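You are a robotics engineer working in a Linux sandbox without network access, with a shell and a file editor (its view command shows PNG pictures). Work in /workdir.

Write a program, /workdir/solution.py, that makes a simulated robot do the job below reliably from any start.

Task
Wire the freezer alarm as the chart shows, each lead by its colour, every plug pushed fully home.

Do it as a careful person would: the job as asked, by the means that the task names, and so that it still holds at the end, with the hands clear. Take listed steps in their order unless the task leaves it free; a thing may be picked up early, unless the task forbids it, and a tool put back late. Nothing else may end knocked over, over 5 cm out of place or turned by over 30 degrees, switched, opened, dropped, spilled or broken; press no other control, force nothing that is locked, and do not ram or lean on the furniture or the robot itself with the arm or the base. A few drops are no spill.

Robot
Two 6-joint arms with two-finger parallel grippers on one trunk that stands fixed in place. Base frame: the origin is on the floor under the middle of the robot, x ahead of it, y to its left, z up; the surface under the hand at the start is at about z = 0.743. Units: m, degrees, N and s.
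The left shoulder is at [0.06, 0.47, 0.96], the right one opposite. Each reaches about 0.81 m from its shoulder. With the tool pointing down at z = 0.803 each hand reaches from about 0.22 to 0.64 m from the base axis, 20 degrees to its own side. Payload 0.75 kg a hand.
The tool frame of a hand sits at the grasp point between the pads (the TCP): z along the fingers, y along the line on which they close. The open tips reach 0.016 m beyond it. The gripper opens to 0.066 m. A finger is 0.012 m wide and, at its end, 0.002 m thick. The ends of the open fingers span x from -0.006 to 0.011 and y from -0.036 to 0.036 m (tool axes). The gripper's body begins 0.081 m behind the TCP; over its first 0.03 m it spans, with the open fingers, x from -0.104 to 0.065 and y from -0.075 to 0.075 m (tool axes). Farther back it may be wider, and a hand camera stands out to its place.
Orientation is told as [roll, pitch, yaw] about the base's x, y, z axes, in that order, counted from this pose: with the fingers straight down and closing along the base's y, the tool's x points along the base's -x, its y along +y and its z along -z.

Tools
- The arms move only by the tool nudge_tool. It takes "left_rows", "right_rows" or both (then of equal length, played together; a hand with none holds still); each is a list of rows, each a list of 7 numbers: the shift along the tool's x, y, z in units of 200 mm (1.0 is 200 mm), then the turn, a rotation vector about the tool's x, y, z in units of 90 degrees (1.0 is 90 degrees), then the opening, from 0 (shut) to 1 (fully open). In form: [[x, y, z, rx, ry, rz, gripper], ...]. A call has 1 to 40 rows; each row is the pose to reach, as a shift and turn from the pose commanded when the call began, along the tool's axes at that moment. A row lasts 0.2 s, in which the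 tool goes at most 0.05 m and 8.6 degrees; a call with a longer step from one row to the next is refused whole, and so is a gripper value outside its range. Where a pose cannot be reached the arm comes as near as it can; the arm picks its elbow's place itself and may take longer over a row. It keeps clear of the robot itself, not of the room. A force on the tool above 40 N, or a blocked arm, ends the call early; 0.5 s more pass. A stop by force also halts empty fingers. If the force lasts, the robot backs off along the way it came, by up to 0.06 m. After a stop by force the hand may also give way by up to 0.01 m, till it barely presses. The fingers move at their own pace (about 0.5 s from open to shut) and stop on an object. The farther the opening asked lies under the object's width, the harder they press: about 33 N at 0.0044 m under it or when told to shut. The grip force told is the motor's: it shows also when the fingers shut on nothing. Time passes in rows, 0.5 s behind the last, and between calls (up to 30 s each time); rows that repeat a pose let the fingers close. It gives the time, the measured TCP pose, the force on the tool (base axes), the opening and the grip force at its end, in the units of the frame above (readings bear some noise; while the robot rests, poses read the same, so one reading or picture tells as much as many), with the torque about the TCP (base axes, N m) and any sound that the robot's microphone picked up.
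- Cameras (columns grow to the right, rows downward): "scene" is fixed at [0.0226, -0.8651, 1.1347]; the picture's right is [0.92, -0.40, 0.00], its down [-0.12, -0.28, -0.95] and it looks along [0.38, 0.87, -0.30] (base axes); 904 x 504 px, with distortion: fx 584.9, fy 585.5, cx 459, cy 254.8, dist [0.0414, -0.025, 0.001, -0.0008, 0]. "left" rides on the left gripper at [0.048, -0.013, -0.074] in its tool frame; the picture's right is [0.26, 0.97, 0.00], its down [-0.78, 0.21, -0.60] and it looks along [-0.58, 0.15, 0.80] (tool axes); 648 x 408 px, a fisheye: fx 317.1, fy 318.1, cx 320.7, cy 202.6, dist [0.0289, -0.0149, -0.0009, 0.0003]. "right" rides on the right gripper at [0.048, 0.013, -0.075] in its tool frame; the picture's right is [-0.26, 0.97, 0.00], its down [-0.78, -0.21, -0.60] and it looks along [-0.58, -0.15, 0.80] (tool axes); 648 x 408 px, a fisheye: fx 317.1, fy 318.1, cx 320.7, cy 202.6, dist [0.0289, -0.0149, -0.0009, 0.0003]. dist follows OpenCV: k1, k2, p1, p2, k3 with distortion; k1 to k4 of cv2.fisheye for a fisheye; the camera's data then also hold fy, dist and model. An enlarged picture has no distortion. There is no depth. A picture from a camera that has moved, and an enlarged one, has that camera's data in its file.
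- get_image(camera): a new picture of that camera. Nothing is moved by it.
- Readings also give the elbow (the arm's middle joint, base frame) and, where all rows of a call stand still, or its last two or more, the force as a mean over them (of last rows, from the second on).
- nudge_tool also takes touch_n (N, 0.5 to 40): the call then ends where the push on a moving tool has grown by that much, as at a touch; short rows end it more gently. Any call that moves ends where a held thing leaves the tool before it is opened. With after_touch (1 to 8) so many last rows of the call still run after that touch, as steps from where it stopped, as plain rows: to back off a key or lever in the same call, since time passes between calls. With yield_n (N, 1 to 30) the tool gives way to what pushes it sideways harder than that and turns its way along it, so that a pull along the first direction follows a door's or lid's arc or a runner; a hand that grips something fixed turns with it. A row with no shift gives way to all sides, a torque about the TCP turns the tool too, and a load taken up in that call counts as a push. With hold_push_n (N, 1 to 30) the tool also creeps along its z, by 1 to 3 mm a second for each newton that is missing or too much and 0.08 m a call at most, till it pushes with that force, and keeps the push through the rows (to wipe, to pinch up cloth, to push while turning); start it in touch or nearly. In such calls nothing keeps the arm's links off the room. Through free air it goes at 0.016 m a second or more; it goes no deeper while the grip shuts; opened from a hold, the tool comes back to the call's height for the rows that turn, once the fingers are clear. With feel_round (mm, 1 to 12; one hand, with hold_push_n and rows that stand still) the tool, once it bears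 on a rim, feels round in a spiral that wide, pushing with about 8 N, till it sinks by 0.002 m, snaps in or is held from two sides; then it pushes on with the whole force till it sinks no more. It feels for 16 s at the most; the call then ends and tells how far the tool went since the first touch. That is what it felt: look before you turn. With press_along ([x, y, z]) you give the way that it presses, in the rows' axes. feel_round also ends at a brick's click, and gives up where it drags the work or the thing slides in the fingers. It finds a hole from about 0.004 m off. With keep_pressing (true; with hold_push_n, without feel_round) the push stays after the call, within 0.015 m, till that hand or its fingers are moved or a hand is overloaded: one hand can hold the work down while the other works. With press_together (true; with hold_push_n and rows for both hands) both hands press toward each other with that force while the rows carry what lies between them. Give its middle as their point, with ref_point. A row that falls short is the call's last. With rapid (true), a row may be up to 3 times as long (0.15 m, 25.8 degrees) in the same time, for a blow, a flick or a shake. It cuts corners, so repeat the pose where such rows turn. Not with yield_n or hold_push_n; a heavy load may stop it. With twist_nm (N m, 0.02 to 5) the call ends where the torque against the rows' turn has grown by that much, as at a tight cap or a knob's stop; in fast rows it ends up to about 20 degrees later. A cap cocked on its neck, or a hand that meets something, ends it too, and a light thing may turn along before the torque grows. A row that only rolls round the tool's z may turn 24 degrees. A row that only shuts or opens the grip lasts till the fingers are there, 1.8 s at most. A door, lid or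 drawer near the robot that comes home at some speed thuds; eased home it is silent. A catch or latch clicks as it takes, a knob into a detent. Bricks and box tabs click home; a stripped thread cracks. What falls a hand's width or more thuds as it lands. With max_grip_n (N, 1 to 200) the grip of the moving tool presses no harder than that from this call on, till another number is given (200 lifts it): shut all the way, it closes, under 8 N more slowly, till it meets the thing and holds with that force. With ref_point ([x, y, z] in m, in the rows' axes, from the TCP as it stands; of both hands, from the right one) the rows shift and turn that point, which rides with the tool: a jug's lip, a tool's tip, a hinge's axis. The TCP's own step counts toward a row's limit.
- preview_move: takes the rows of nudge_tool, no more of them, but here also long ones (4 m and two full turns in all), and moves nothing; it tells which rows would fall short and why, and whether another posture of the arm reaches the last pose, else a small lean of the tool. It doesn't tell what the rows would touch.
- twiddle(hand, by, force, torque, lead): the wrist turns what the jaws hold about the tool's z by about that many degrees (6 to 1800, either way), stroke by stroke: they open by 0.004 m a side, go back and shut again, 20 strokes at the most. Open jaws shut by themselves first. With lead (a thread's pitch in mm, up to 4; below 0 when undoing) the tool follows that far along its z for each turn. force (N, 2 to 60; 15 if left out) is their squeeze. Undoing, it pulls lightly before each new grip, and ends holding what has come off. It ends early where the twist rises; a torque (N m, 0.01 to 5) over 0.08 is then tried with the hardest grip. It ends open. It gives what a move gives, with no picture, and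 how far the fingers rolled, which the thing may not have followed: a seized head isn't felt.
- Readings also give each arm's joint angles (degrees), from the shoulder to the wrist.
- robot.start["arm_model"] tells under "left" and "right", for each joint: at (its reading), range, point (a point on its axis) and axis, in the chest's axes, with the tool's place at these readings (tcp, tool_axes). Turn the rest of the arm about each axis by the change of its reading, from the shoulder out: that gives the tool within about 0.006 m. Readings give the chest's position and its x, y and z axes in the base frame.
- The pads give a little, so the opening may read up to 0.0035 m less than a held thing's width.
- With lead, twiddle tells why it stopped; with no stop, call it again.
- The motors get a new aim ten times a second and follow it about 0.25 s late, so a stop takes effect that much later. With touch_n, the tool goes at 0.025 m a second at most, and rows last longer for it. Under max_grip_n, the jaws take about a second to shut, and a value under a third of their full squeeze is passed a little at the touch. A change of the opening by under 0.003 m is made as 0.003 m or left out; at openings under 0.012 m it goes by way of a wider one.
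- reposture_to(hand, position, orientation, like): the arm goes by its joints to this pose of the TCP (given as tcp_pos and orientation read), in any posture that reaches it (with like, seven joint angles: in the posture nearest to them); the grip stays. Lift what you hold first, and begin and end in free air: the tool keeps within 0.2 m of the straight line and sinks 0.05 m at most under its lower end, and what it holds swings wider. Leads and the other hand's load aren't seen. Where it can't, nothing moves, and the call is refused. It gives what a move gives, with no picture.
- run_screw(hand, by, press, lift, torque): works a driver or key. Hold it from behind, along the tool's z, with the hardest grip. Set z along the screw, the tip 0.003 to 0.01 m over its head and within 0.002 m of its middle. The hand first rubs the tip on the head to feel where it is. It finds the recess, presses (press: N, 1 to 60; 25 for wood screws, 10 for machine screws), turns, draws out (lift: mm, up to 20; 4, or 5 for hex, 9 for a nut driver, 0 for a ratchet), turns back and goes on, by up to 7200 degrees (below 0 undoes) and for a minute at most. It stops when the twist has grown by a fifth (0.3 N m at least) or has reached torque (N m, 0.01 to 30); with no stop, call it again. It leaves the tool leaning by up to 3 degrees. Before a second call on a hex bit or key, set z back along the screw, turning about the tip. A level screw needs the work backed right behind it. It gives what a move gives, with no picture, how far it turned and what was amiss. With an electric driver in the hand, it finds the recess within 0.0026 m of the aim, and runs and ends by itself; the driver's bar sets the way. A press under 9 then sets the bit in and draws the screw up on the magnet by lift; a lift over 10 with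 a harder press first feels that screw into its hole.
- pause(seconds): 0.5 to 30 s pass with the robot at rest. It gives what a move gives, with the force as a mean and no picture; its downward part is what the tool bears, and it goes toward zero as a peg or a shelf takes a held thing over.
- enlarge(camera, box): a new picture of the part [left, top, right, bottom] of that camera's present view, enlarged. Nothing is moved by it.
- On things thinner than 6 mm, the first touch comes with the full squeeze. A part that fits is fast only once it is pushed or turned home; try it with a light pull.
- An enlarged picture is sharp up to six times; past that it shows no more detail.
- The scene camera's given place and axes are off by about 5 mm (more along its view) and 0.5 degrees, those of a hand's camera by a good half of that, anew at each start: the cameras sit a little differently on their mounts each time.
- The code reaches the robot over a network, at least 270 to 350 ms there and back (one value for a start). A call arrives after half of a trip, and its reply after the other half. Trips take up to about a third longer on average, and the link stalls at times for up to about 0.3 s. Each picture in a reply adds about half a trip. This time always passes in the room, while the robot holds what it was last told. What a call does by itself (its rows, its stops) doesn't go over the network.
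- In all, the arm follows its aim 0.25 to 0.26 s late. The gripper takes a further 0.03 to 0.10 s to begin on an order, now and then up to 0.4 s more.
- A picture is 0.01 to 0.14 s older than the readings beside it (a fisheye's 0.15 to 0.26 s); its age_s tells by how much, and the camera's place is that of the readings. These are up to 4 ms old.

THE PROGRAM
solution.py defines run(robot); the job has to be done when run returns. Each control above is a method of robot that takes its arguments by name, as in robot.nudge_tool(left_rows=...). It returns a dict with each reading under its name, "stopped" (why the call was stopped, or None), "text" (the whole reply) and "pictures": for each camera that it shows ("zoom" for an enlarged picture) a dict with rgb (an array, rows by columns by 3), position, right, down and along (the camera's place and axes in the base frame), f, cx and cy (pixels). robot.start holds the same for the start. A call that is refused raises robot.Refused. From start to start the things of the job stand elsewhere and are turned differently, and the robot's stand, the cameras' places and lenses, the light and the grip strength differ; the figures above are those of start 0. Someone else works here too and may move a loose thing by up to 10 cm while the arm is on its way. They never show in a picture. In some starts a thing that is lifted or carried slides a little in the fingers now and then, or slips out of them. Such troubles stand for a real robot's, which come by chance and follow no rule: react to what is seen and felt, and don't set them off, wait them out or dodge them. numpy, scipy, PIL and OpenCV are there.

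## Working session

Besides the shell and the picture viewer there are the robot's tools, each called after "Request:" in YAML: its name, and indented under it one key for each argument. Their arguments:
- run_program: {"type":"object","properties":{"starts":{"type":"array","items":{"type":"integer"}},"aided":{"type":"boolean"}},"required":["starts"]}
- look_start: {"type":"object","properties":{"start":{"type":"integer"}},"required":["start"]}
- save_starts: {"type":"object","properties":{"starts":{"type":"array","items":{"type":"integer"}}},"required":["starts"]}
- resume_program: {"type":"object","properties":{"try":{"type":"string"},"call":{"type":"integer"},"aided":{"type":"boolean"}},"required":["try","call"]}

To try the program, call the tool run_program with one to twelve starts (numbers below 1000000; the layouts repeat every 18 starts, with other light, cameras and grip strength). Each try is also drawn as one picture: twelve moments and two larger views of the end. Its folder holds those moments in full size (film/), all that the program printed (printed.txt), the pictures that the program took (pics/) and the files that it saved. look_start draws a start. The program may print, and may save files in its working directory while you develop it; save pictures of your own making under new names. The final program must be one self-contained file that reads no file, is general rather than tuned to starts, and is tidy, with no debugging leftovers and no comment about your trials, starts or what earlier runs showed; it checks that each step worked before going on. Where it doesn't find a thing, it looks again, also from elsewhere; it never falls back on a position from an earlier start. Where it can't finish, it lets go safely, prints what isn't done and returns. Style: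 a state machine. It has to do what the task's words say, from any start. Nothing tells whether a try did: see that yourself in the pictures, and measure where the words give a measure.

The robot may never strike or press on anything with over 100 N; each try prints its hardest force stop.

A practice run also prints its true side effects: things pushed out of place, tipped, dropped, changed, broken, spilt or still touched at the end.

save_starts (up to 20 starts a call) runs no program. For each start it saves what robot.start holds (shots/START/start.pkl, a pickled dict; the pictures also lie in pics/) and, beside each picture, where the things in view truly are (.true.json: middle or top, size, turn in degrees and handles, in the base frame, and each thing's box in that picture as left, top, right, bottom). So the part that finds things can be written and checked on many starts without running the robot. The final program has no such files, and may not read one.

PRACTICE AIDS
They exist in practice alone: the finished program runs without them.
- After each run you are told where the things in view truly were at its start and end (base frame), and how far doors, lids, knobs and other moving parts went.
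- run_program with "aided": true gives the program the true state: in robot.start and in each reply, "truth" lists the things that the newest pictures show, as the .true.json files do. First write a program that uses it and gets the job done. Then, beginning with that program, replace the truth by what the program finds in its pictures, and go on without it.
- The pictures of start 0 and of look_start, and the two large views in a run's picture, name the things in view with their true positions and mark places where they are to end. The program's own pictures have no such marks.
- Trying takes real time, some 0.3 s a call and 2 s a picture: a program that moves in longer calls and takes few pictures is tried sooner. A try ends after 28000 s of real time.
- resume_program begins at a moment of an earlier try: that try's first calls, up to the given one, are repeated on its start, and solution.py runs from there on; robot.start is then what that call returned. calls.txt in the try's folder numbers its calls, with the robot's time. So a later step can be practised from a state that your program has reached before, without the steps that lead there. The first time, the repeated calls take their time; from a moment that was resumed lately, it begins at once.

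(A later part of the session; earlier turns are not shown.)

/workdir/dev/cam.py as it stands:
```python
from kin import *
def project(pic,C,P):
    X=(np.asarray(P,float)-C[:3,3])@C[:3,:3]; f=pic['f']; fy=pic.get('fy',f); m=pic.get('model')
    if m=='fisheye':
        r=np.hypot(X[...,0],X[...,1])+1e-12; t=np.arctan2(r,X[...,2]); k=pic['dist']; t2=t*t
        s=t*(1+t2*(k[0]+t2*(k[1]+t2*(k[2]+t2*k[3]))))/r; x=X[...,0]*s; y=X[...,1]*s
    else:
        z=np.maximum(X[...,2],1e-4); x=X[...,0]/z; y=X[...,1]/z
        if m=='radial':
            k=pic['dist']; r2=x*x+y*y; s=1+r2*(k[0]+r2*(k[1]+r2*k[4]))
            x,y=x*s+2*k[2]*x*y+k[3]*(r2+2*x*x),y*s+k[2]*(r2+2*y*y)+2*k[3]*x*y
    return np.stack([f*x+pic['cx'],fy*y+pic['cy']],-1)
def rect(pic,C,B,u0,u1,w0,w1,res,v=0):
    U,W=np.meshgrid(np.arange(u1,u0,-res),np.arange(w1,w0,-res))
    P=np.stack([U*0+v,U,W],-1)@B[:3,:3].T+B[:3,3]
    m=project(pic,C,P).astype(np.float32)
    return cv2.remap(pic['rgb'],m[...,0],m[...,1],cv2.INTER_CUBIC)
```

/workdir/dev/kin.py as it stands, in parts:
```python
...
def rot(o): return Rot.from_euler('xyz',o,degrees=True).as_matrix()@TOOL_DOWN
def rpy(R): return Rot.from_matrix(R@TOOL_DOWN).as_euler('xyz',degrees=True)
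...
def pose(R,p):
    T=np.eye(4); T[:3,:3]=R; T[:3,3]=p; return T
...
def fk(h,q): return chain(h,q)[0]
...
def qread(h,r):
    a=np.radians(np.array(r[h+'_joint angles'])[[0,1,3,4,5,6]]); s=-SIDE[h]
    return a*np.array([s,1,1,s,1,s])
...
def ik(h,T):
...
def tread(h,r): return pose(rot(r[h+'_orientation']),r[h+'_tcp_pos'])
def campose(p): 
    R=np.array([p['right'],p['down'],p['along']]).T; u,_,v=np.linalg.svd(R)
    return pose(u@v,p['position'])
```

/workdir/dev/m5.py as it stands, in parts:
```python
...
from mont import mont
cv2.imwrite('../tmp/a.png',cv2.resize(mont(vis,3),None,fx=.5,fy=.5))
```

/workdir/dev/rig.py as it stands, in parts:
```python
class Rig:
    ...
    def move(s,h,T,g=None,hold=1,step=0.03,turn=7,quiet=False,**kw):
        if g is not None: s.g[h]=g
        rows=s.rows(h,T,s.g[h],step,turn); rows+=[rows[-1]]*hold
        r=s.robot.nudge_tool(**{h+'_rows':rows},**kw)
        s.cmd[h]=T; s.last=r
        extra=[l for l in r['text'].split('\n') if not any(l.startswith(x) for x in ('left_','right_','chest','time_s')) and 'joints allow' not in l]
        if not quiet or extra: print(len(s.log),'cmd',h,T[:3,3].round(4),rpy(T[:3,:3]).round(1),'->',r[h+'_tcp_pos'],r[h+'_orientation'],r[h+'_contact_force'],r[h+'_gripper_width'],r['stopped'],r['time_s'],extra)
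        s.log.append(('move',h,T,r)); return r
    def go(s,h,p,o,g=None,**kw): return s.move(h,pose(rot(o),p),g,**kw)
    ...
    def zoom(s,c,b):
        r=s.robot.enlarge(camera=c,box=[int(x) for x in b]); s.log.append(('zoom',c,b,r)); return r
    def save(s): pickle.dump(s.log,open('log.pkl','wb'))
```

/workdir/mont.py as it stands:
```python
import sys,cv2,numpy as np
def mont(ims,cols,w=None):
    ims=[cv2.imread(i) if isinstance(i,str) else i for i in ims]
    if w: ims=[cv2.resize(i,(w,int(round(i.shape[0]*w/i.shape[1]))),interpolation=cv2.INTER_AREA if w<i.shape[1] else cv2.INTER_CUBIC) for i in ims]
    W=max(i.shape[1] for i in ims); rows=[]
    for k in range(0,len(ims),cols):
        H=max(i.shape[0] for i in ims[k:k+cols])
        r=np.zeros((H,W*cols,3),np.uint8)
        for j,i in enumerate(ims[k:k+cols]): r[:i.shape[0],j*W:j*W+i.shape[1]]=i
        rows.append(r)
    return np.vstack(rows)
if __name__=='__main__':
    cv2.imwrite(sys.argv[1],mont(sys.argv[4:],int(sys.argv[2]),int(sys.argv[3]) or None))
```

View /workdir/tmp/a.png

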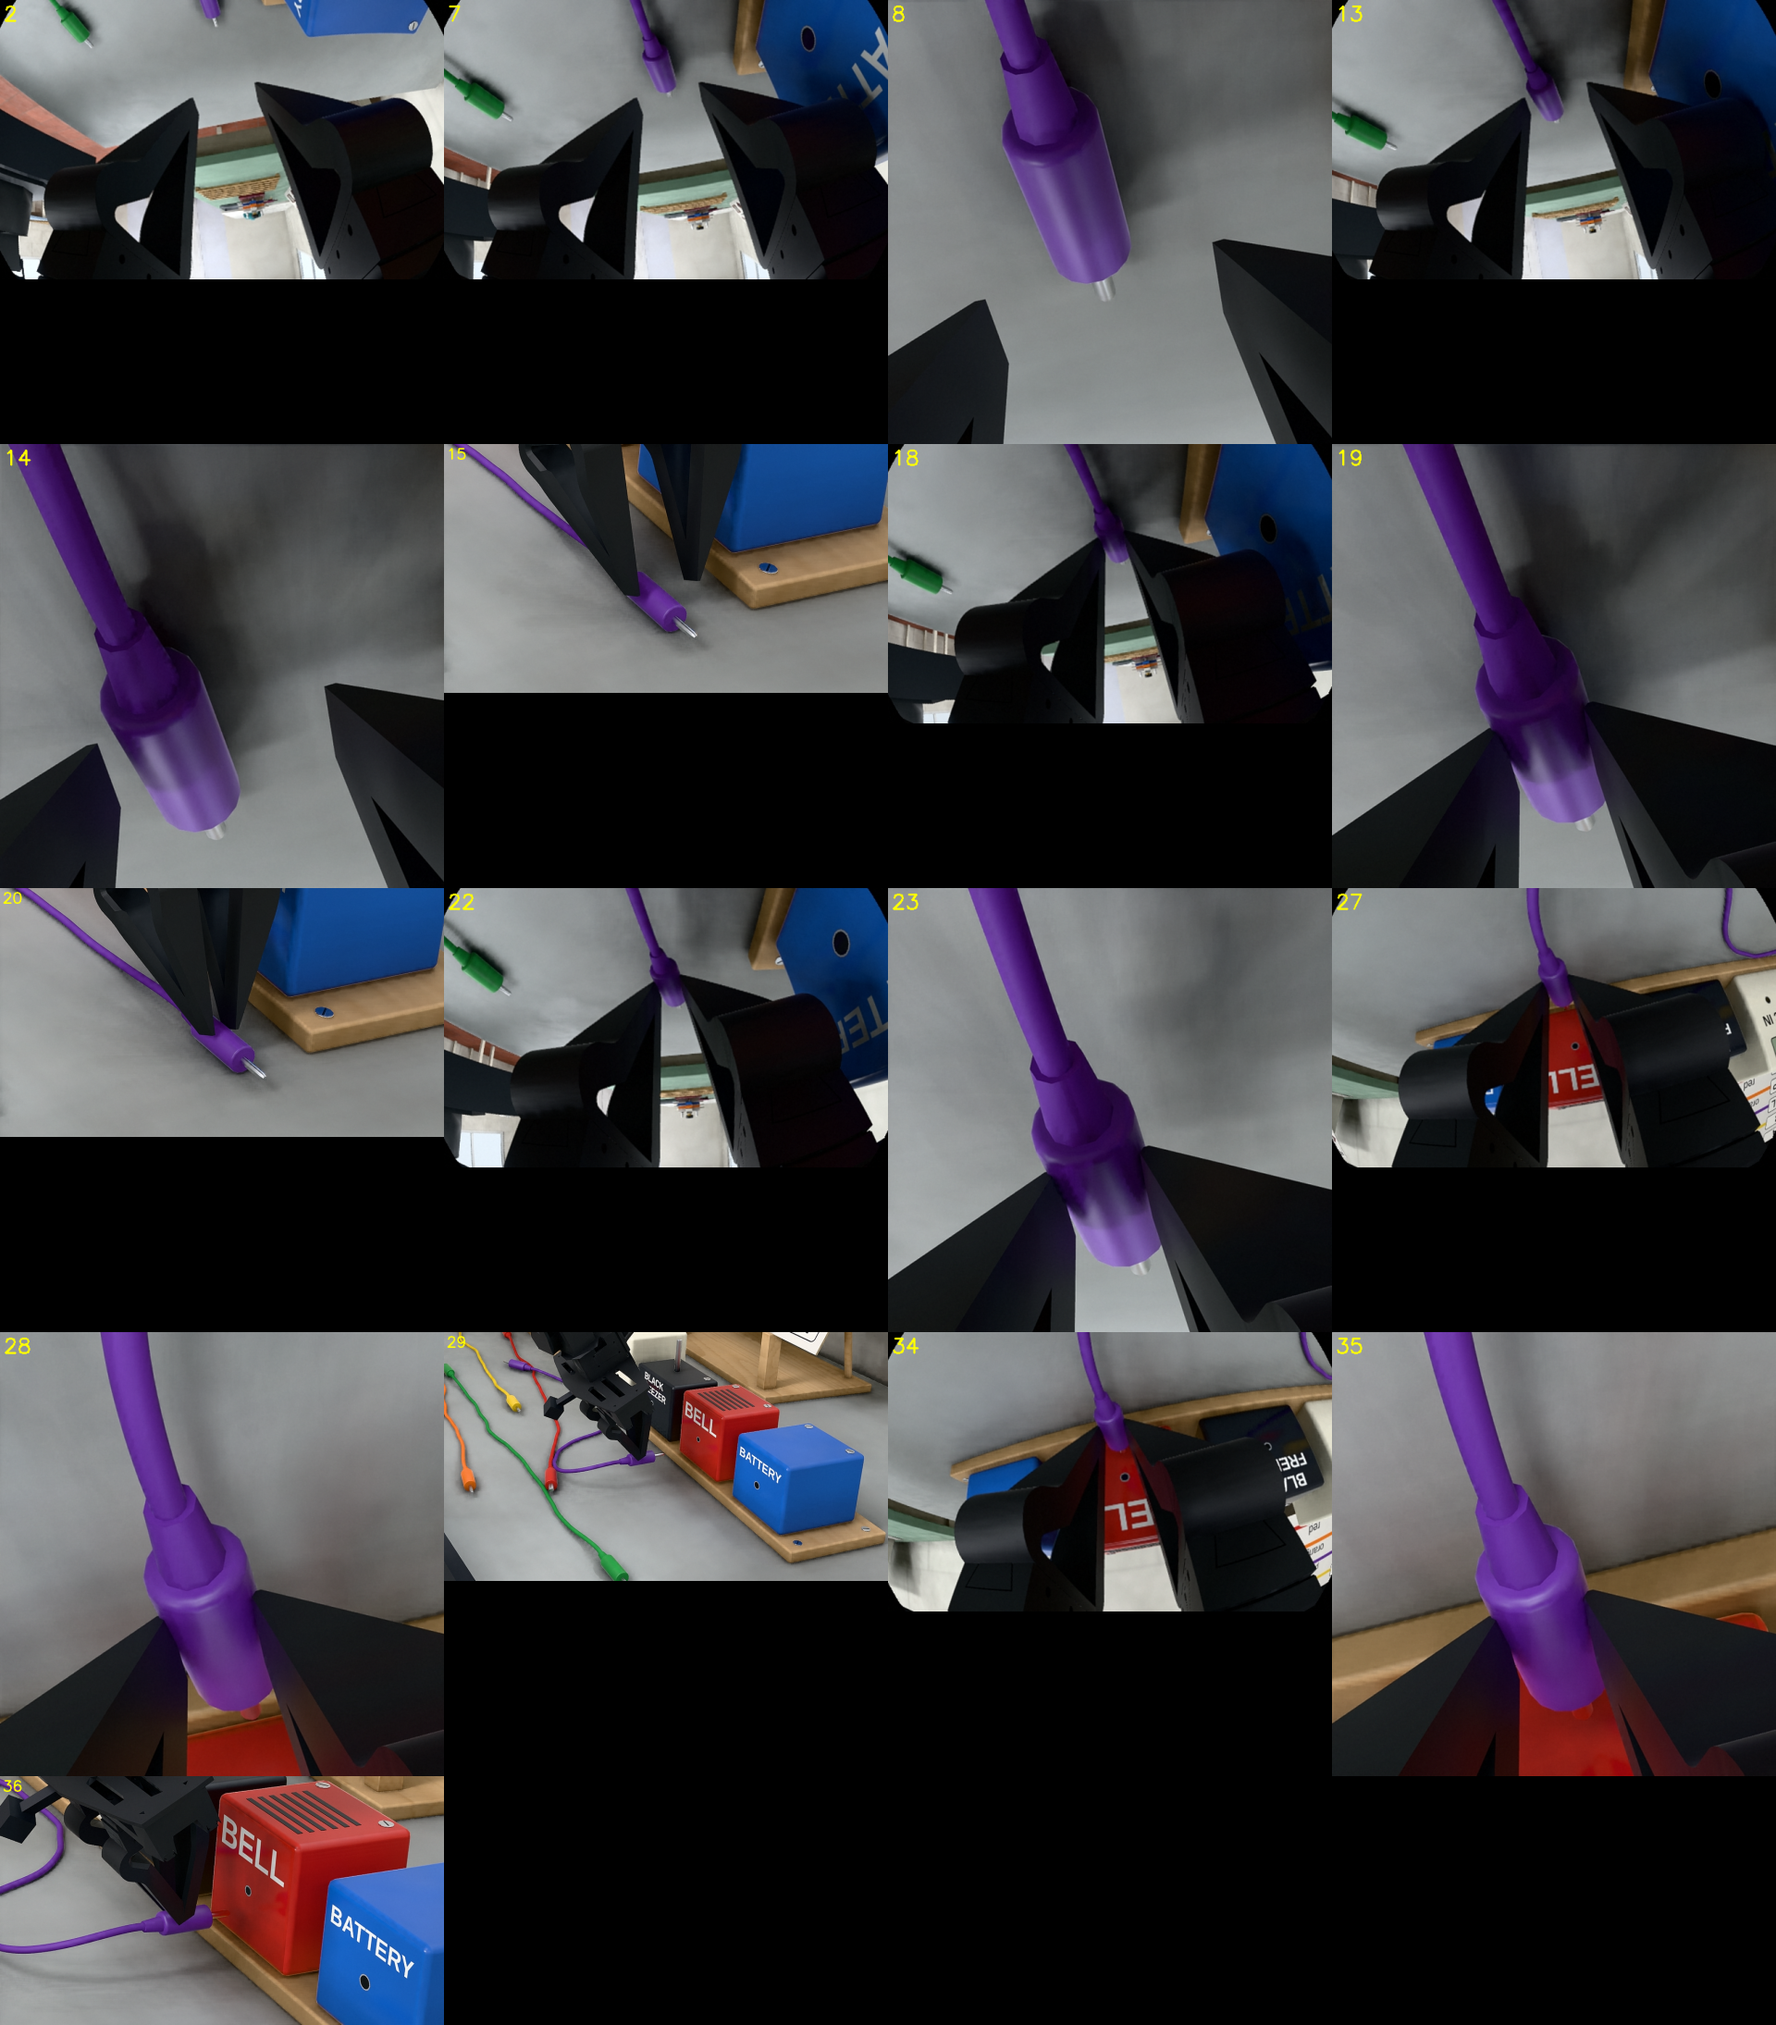

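```bash
cd /workdir/dev; cat > e4.py <<'EOF'
def run(robot):
    g=Rig(robot); h='right'
    sc=robot.start['pictures']['scene']; C=campose(sc)
    g.go('left',[0.30,0.45,1.0],[0,0,0])
    p=np.array([0.40,-0.10,1.04]); d=p-C[:3,3]; az=np.degrees(np.arctan2(d[1],d[0]))
    X=(p+[0,0,.1]-C[:3,3])@C[:3,:3]; u=X[:2]/X[2]*sc['f']+[sc['cx'],sc['cy']]
    for yaw,gr in ((az-90,.4),(az,.4),(az,1.)):
        g.go(h,p,[0,0,yaw],gr,hold=3); g.zoom('scene',[u[0]-120,max(0,u[1]-90),u[0]+120,u[1]+100])
    g.save()
EOF
cat kin.py rig.py e4.py > ../solution.py
```

```text
(no output)
```

Request:
run_program:
  starts: [16]
  aided: true

```text
start 16: the program ran to its end; ended at 13 s after 7 calls; force stops 0; side effects: none; picture: runs/005_start16/film.png
truly, at the start (base frame, m): green lead middle [0.305, -0.087, 0.741]; green plug middle [0.36, 0.161, 0.744], turned -12.0 degrees; green plug middle [0.252, -0.336, 0.744], turned 168.0 degrees; yellow lead middle [0.478, 0.068, 0.741]; yellow plug middle [0.545, 0.271, 0.744], turned -17.0 degrees; yellow plug middle [0.413, -0.136, 0.744], turned 162.0 degrees; purple lead middle [0.471, -0.068, 0.741]; purple plug middle [0.489, 0.185, 0.744], turned 7.0 degrees; purple plug middle [0.437, -0.32, 0.744], turned 172.0 degrees; orange lead middle [0.408, 0.141, 0.741]; orange plug middle [0.462, 0.44, 0.744], turned -10.0 degrees; orange plug middle [0.353, -0.158, 0.744], turned 170.0 degrees; red lead middle [0.481, -0.149, 0.741]; red plug middle [0.518, 0.1, 0.744], turned -9.0 degrees; red plug middle [0.442, -0.398, 0.744], turned 171.0 degrees
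truly, at the end (base frame, m): green lead middle [0.305, -0.087, 0.741]; green plug middle [0.36, 0.161, 0.744], turned -12.0 degrees; green plug middle [0.252, -0.336, 0.744], turned 168.0 degrees; yellow lead middle [0.478, 0.068, 0.741]; yellow plug middle [0.545, 0.271, 0.744], turned -17.0 degrees; yellow plug middle [0.413, -0.136, 0.744], turned 162.0 degrees; purple lead middle [0.471, -0.068, 0.741]; purple plug middle [0.489, 0.185, 0.744], turned 7.0 degrees; purple plug middle [0.437, -0.32, 0.744], turned 172.0 degrees; orange lead middle [0.408, 0.141, 0.741]; orange plug middle [0.462, 0.44, 0.744], turned -10.0 degrees; orange plug middle [0.353, -0.158, 0.744], turned 170.0 degrees; red lead middle [0.481, -0.149, 0.741]; red plug middle [0.518, 0.1, 0.744], turned -9.0 degrees; red plug middle [0.442, -0.398, 0.744], turned 171.0 degrees; wiring chart middle [0.79, -0.065, 0.919], turned -101.0 degrees
1 cmd left [0.3  0.45 1.  ] [0. 0. 0.] -> [0.3009, 0.4488, 0.9979] [-0.5, 0.0, 0.2] [5.6, -0.5, 1.4] 0.0659 None 3.3 []
2 cmd right [ 0.4  -0.1   1.04] [  0.    0.  -23.6] -> [0.3992, -0.1, 1.0411] [0.2, -0.2, -23.2] [-7.0, -8.9, -4.5] 0.0259 None 5.5 []
4 cmd right [ 0.4  -0.1   1.04] [ 0.   0.  66.4] -> [0.4002, -0.0993, 1.041] [-0.2, -0.2, 66.3] [2.1, 3.0, 1.7] 0.0259 None 10.1 []
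6 cmd right [ 0.4  -0.1   1.04] [ 0.   0.  66.4] -> [0.4, -0.0991, 1.041] [-0.1, -0.2, 66.3] [-2.7, -3.3, -1.3] 0.0659 None 12.5 []
```

```bash
cd /workdir/dev; cat > m9.py <<'EOF'
from cam import *
import glob
L=pickle.load(open(glob.glob('../runs/005*/log.pkl')[0],'rb')); ims=[]
for k,i in enumerate((3,5,7)):
    p=L[i][3]['pictures']['zoom']; T=tread('right',L[i-1][3]); 
    a,z=np.meshgrid(np.arange(-150,100,.4) if k==0 else np.arange(-100,100,.4),np.arange(-230,40,.4))
    P=np.stack([a,a*0,z] if k==0 else [a*0,a,z],-1)/1000@T[:3,:3].T+T[:3,3]; m=project(p,campose(p),P).astype(np.float32)
    im=cv2.remap(p['rgb'],m[...,0],m[...,1],cv2.INTER_CUBIC); im=(255*(im/255)**.5).astype(np.uint8)[...,::-1].copy()
    for v in range(-140,100,20):
        x=int((v-a[0,0])/.4); cv2.line(im,(x,0),(x,700),(0,200,255),1); cv2.putText(im,str(v),(x,665),0,.4,(0,0,255))
    for v in range(-220,40,20):
        y=int((v+230)/.4); cv2.line(im,(0,y),(700,y),(0,200,255),1); cv2.putText(im,str(v),(0,y),0,.4,(0,0,255))
    ims.append(im)
cv2.imwrite('../tmp/a.png',np.hstack(ims))
EOF
python3 m9.py
```

```text
(no output)
```

View /workdir/tmp/a.png

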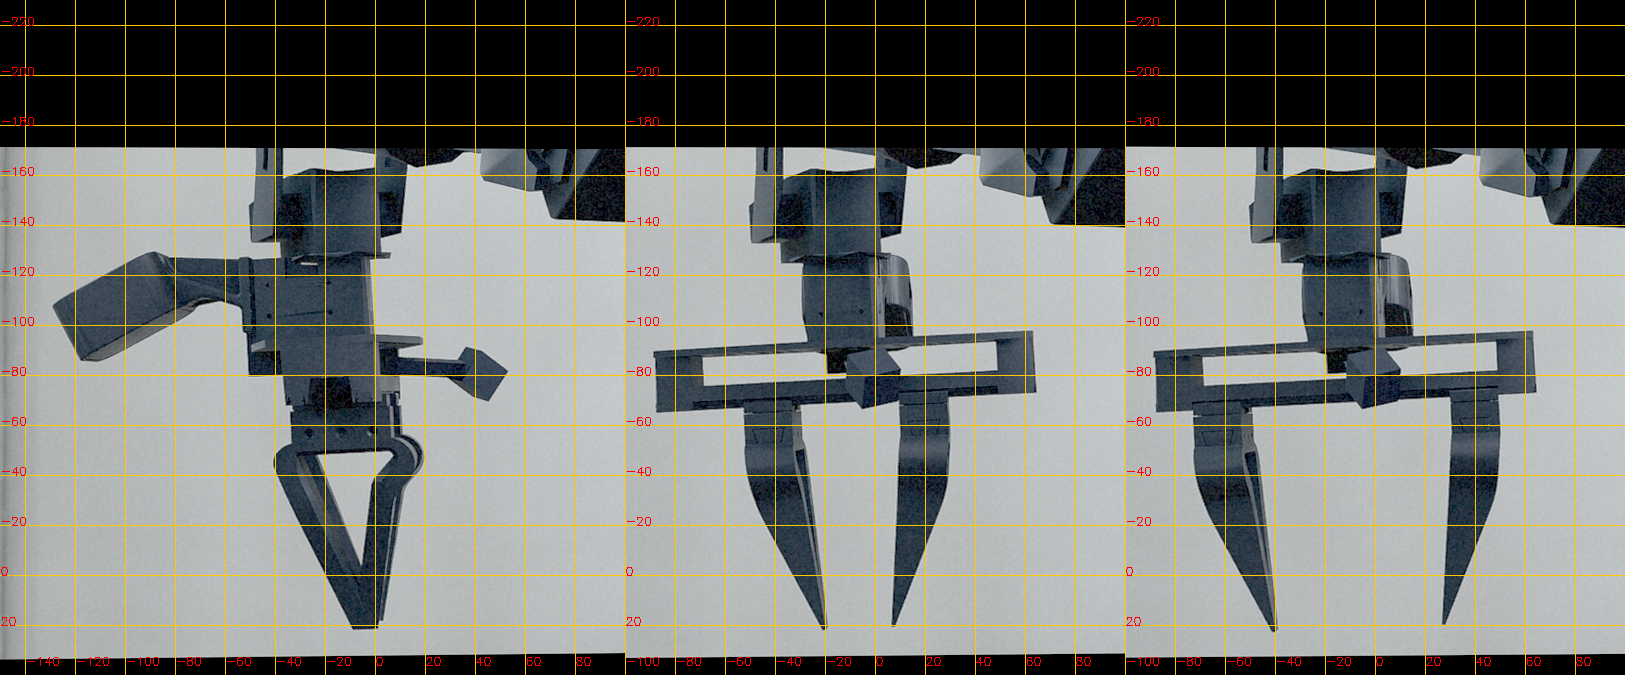

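```bash
cd /workdir/dev; cat > e5.py <<'EOF'
def run(robot):
    g=Rig(robot); h='right'
    g.move(h,g.cmd[h],hold=3)
    T0=pose(rot([0,-25,-8]),[0.46,-0.2,0.80]); g.move(h,T0); q0=ik(h,T0)
    tri=np.r_[np.arange(1,7),np.arange(5,-7,-1),np.arange(-5,1)]
    for j,s in enumerate([.1,.3,.2,.3,.2,.3]):
        for t in tri:
            q=q0.copy(); q[j]+=np.radians(s*t); g.move(h,fk(h,q),quiet=True,hold=0)
    for k in range(5): g.move(h,g.cmd[h],quiet=True,hold=4)
    for j in range(3):
        for t in tri:
            T=T0.copy(); T[j,3]+=t*.001*(1+(j==2)); g.move(h,T,quiet=True,hold=0)
    g.save()
EOF
cat kin.py rig.py e5.py > ../solution.py
```

```text
(no output)
```

Request:
run_program:
  starts: [0]
  aided: true

```text
start 0: the program ran to its end; ended at 239 s after 223 calls; force stops 0; side effects: none; picture: runs/006_start0/film.png
truly, at the start (base frame, m): green lead middle [0.351, -0.156, 0.746]; green plug middle [0.368, 0.098, 0.749], turned -4.0 degrees; green plug middle [0.334, -0.409, 0.749], turned 176.0 degrees; yellow lead middle [0.437, 0.157, 0.746]; yellow plug middle [0.468, 0.369, 0.749], turned -8.0 degrees; yellow plug middle [0.406, -0.055, 0.749], turned 172.0 degrees; purple lead middle [0.46, -0.188, 0.746]; purple plug middle [0.478, 0.065, 0.749], turned -4.0 degrees; purple plug middle [0.444, -0.441, 0.749], turned 176.0 degrees; orange lead middle [0.351, 0.079, 0.746]; orange plug middle [0.426, 0.373, 0.749], turned -14.0 degrees; orange plug middle [0.276, -0.216, 0.749], turned 166.0 degrees; red lead middle [0.463, -0.021, 0.746]; red plug middle [0.522, 0.224, 0.749], turned -14.0 degrees; red plug middle [0.403, -0.266, 0.749], turned 166.0 degrees
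truly, at the end (base frame, m): green lead middle [0.351, -0.156, 0.746]; green plug middle [0.368, 0.098, 0.749], turned -4.0 degrees; green plug middle [0.334, -0.409, 0.749], turned 176.0 degrees; yellow lead middle [0.437, 0.157, 0.746]; yellow plug middle [0.468, 0.369, 0.749], turned -8.0 degrees; yellow plug middle [0.406, -0.055, 0.749], turned 172.0 degrees; purple lead middle [0.46, -0.188, 0.746]; purple plug middle [0.478, 0.065, 0.749], turned -4.0 degrees; purple plug middle [0.444, -0.441, 0.749], turned 176.0 degrees; orange lead middle [0.351, 0.079, 0.746]; orange plug middle [0.426, 0.373, 0.749], turned -14.0 degrees; orange plug middle [0.276, -0.216, 0.749], turned 166.0 degrees; red lead middle [0.463, -0.021, 0.746]; red plug middle [0.522, 0.224, 0.749], turned -14.0 degrees; red plug middle [0.403, -0.266, 0.749], turned 166.0 degrees; wiring chart middle [0.819, -0.045, 0.924], turned -98.0 degrees
1 cmd right [ 0.3277 -0.1294  1.006 ] [-0.7  0.5  0.2] -> [0.3279, -0.1294, 1.006] [-0.8, 0.4, 0.2] [0.2, 0.6, -0.2] 0.066 None 1.5 []
2 cmd right [ 0.46 -0.2   0.8 ] [  0. -25.  -8.] -> [0.4621, -0.1963, 0.8054] [0.9, -25.1, -8.6] [0.4, 0.8, 2.8] 0.066 None 4.3 []
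```

```bash
cd /workdir/dev; cat > plot.py <<'EOF'
import numpy as np,cv2
COL=[(0,0,220),(0,160,0),(220,0,0),(0,170,220),(200,0,200),(180,180,0),(0,0,0)]
def plot(ys,title='',W=900,H=200,x=None):
    im=np.full((H,W,3),255,np.uint8); a=np.concatenate([np.ravel(y) for y in ys]); lo,hi=a.min(),a.max()+1e-9
    st=10**np.floor(np.log10((hi-lo)/2)); st*=(1 if (hi-lo)/st<7 else 2)
    Y=lambda v:(H-8-(v-lo)/(hi-lo)*(H-16))
    for v in np.arange(np.ceil(lo/st)*st,hi,st): cv2.line(im,(0,int(Y(v))),(W,int(Y(v))),(225,225,225)); cv2.putText(im,f'{v:.3g}',(0,int(Y(v))),0,.4,(0,0,0))
    for k,y in enumerate(ys):
        xx=np.arange(len(y))/(len(y)-1) if x is None else (x-x.min())/np.ptp(x)
        p=np.c_[35+xx*(W-45),Y(np.array(y))].astype(np.int32); cv2.polylines(im,[p],False,COL[k%7],1,cv2.LINE_AA)
        for c in p: cv2.circle(im,tuple(map(int,c)),1,COL[k%7])
    cv2.putText(im,title,(W//2,12),0,.5,(0,0,0)); im[-1]=0; return im
EOF
cat > m10.py <<'EOF'
from cam import *; from plot import *
import glob
np.set_printoptions(precision=2,suppress=True,linewidth=200)
L=pickle.load(open(glob.glob('../runs/006*/log.pkl')[0],'rb')); h='right'
QC=np.degrees([ik(h,e[2]) for e in L[2:]]); Q=np.degrees([ik(h,tread(h,e[3])) for e in L[2:]]); QJ=np.degrees([qread(h,e[3]) for e in L[2:]]); print(QC[0])
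PC=np.array([e[2][:3,3] for e in L[2:]])*1000; P=np.array([e[3][h+'_tcp_pos'] for e in L[2:]])*1000
ims=[plot([QC[:,j]-QC[0,j],Q[:,j]-QC[0,j],QJ[:,j]-QC[0,j]],f'j{j+1}',1500,170) for j in range(6)]+[plot([PC[:,j]-PC[0,j],P[:,j]-PC[0,j]],'xyz'[j],1500,150) for j in range(3)]
cv2.imwrite('../tmp/a.png',np.vstack(ims))
EOF
python3 m10.py
```

```text
[ 41.68  30.94 102.35 -34.31  34.87  76.13]
```

View /workdir/tmp/a.png

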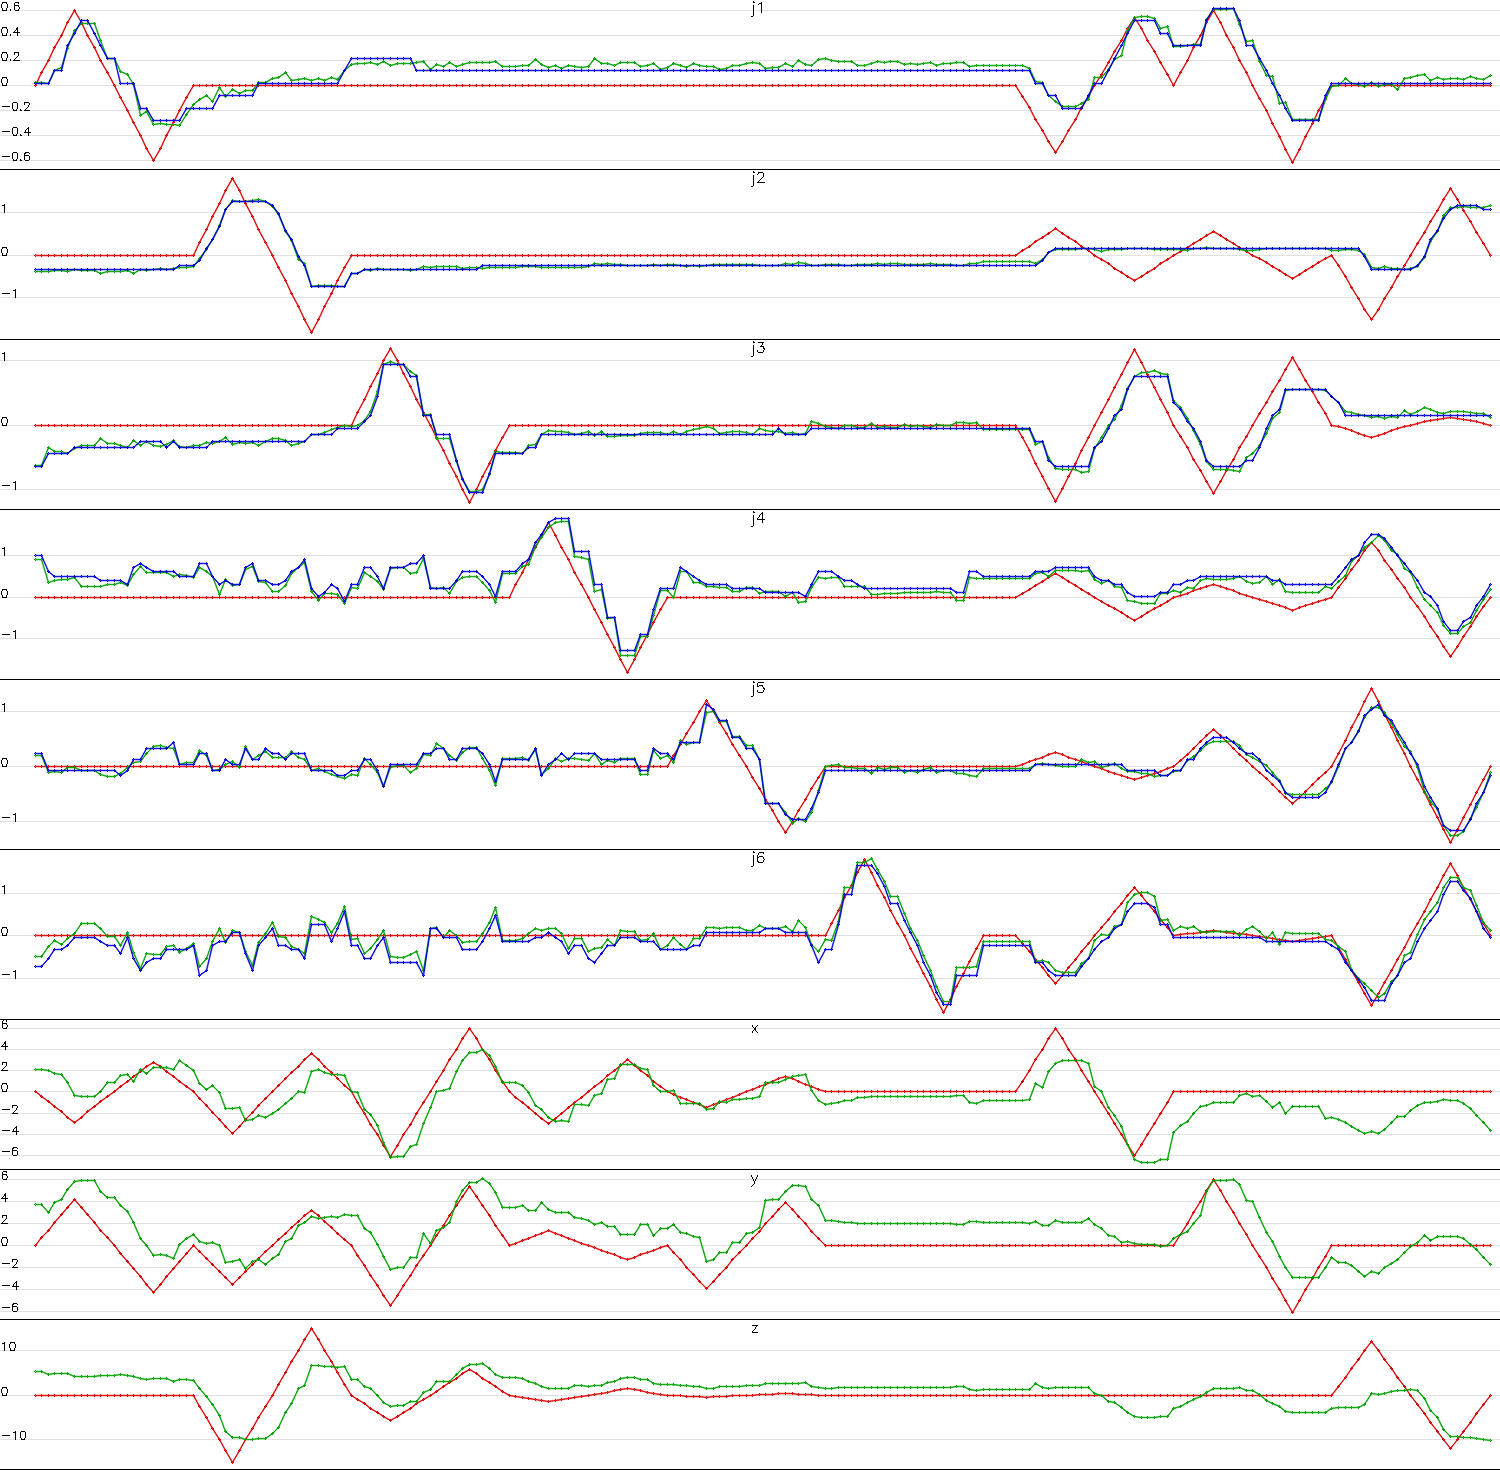

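```bash
cd /workdir/dev; cat >> m10.py <<'EOF'
OC=np.array([rpy(e[2][:3,:3]) for e in L[2:]]); O=np.array([e[3][h+'_orientation'] for e in L[2:]])
ims=[plot([OC[:150,j],O[:150,j]],'rpy'[j],1500,170) for j in range(3)]
for st in (1,):
    QR=np.degrees([ik(h,pose(rot(np.round(o/st)*st),p/1000)) for o,p in zip(OC,PC)])
    ims+=[plot([QR[:150,j]-QC[0,j],Q[:150,j]-QC[0,j]],f'j{j+1}',1500,170) for j in range(2,6)]
cv2.imwrite('../tmp/a.png',np.vstack(ims))
print(np.diff([e[3]['time_s'] for e in L[2:]]))
EOF
python3 m10.py
```

```text
[ 41.68  30.94 102.35 -34.31  34.87  76.13]
[1.1 1.  1.1 1.  1.  1.1 1.  1.  1.1 1.  1.1 1.  1.1 1.1 1.1 1.  1.  1.1 1.  1.1 1.1 1.  1.  1.  1.1 1.  1.  1.1 1.  1.1 1.  1.  1.1 1.  1.1 1.  1.1 1.  1.  1.1 1.  1.  1.1 1.  1.  1.1 1.  1.1 1.
 1.1 1.  1.  1.1 1.  1.1 1.  1.1 1.  1.1 1.1 1.  1.  1.1 1.  1.  1.1 1.  1.  1.1 1.  1.  1.1 1.  1.1 1.  1.1 1.1 1.  1.  1.1 1.  1.1 1.  1.  1.2 1.  1.1 1.  1.1 1.  1.  1.1 1.  1.  1.1 1.  1.  1.1
 1.  1.1 1.  1.1 1.2 1.  1.1 1.  1.  1.1 1.  1.1 1.  1.  1.1 1.  1.1 1.  1.  1.1 1.  1.  1.1 1.1 1.  1.  1.1 1.  1.  1.1 1.  1.1 1.  1.  1.1 1.  1.1 1.  1.  1.1 1.  1.  1.1 1.  1.1 1.  1.8 1.9 1.8
 1.9 1.8 1.  1.1 1.  1.1 1.  1.1 1.  1.1 1.  1.  1.1 1.1 1.  1.  1.1 1.  1.  1.1 1.  1.  1.1 1.  1.  1.1 1.  1.1 1.  1.1 1.  1.1 1.  1.  1.1 1.  1.1 1.  1.  1.  1.1 1.  1.  1.1 1.  1.1 1.  1.  1.
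 1.1 1.  1.  1.1 1.  1.  1.1 1.  1.1 1.  1.1 1.  1.  1.1 1.  1.  1.  1.1 1.  1.  1.1 1.  1.  1.1 1. ]
```

View /workdir/tmp/a.png

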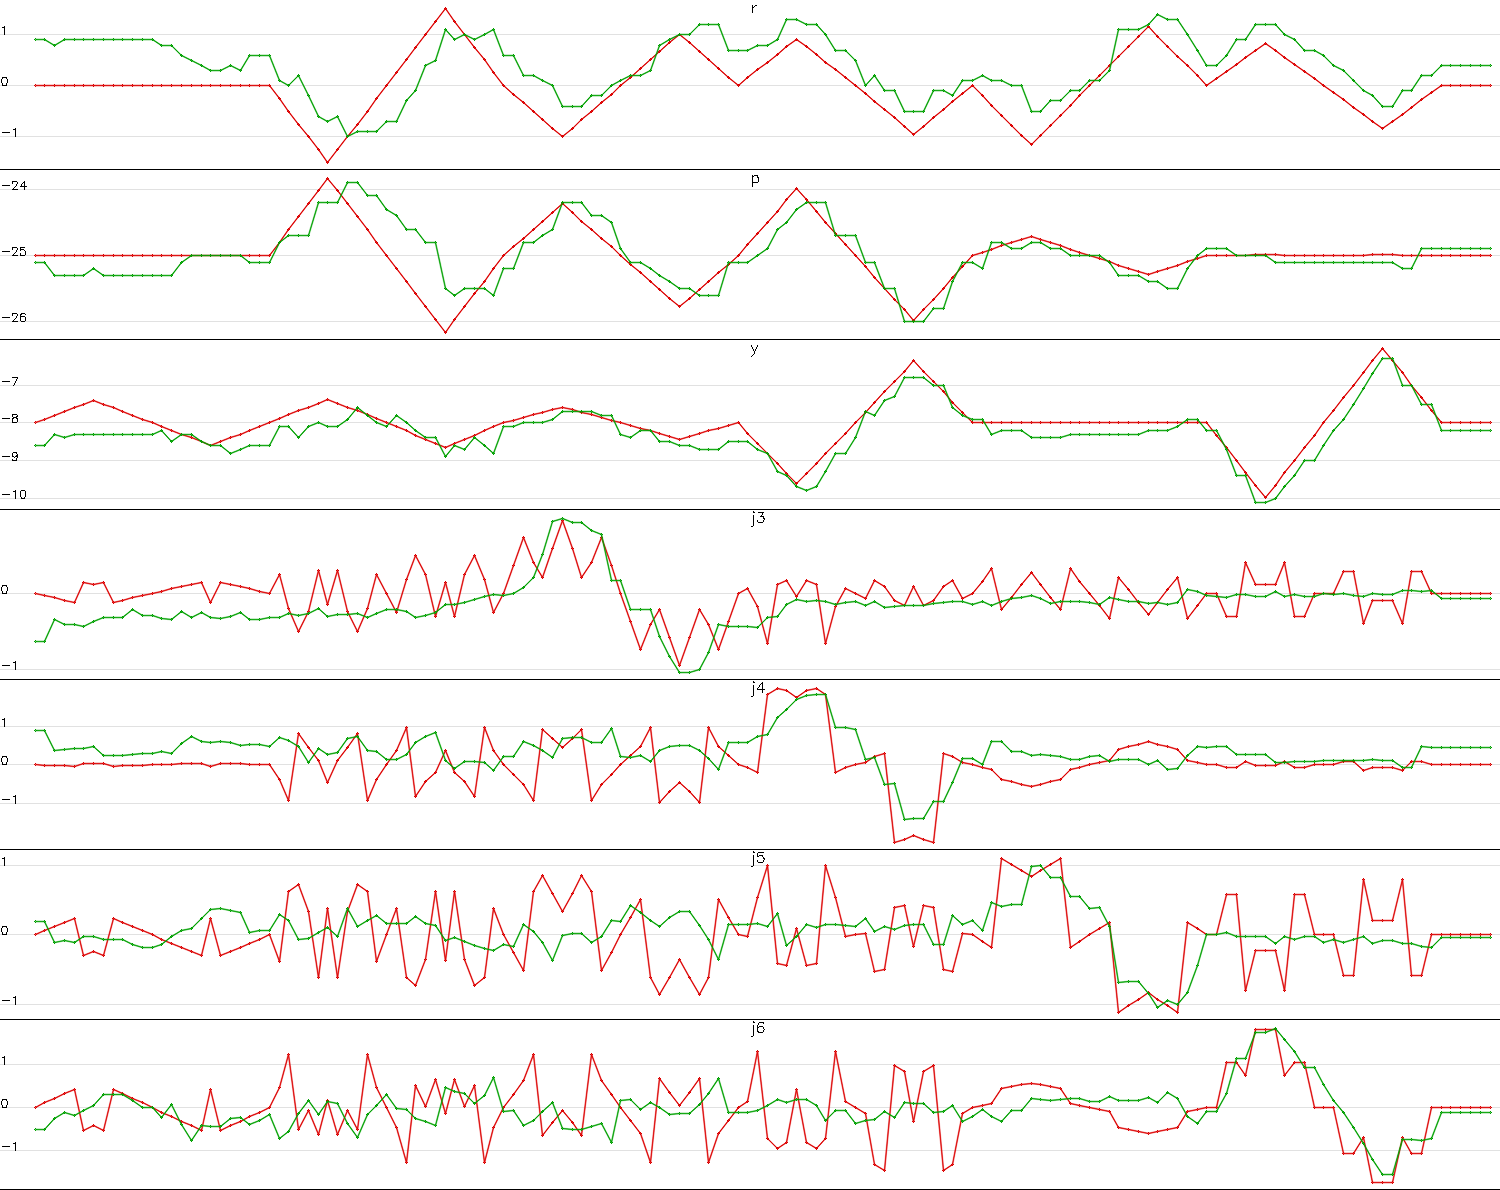

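```bash
cd /workdir/dev; cat > m11.py <<'EOF'
from cam import *
import sys; sys.path.append('..')
from mont import mont
from scipy.optimize import least_squares
np.set_printoptions(precision=2,suppress=True,linewidth=200)
L=pickle.load(open('../runs/004_start0/log.pkl','rb'))
print([(i,e[1]) for i,e in enumerate(L) if e[0]=='zoom'])
a=L[7][3]['pictures']['zoom']['rgb'][40:460,130:400]; b=L[24][3]['pictures']['zoom']['rgb'][190:610,160:430]
L2=pickle.load(open('../runs/002_start0/log.pkl','rb'))
c=L2[-2][3]['pictures']['zoom']['rgb'][100:420,300:570]; d=L2[-1][3]['pictures']['zoom']['rgb'][100:420,350:620]
L3=pickle.load(open('../runs/003_start0/log.pkl','rb'))
e=L3[57][3]['pictures']['zoom']['rgb'][0:120,380:648]
cv2.imwrite('../tmp/a.png',mont([x[...,::-1] for x in (a,b,c,d,e)],3,600))
EOF
python3 m11.py
```

```text
[(7, 'right'), (12, 'right'), (13, 'scene'), (16, 'right'), (17, 'scene'), (20, 'right'), (24, 'right'), (25, 'scene'), (30, 'right'), (31, 'scene')]
```

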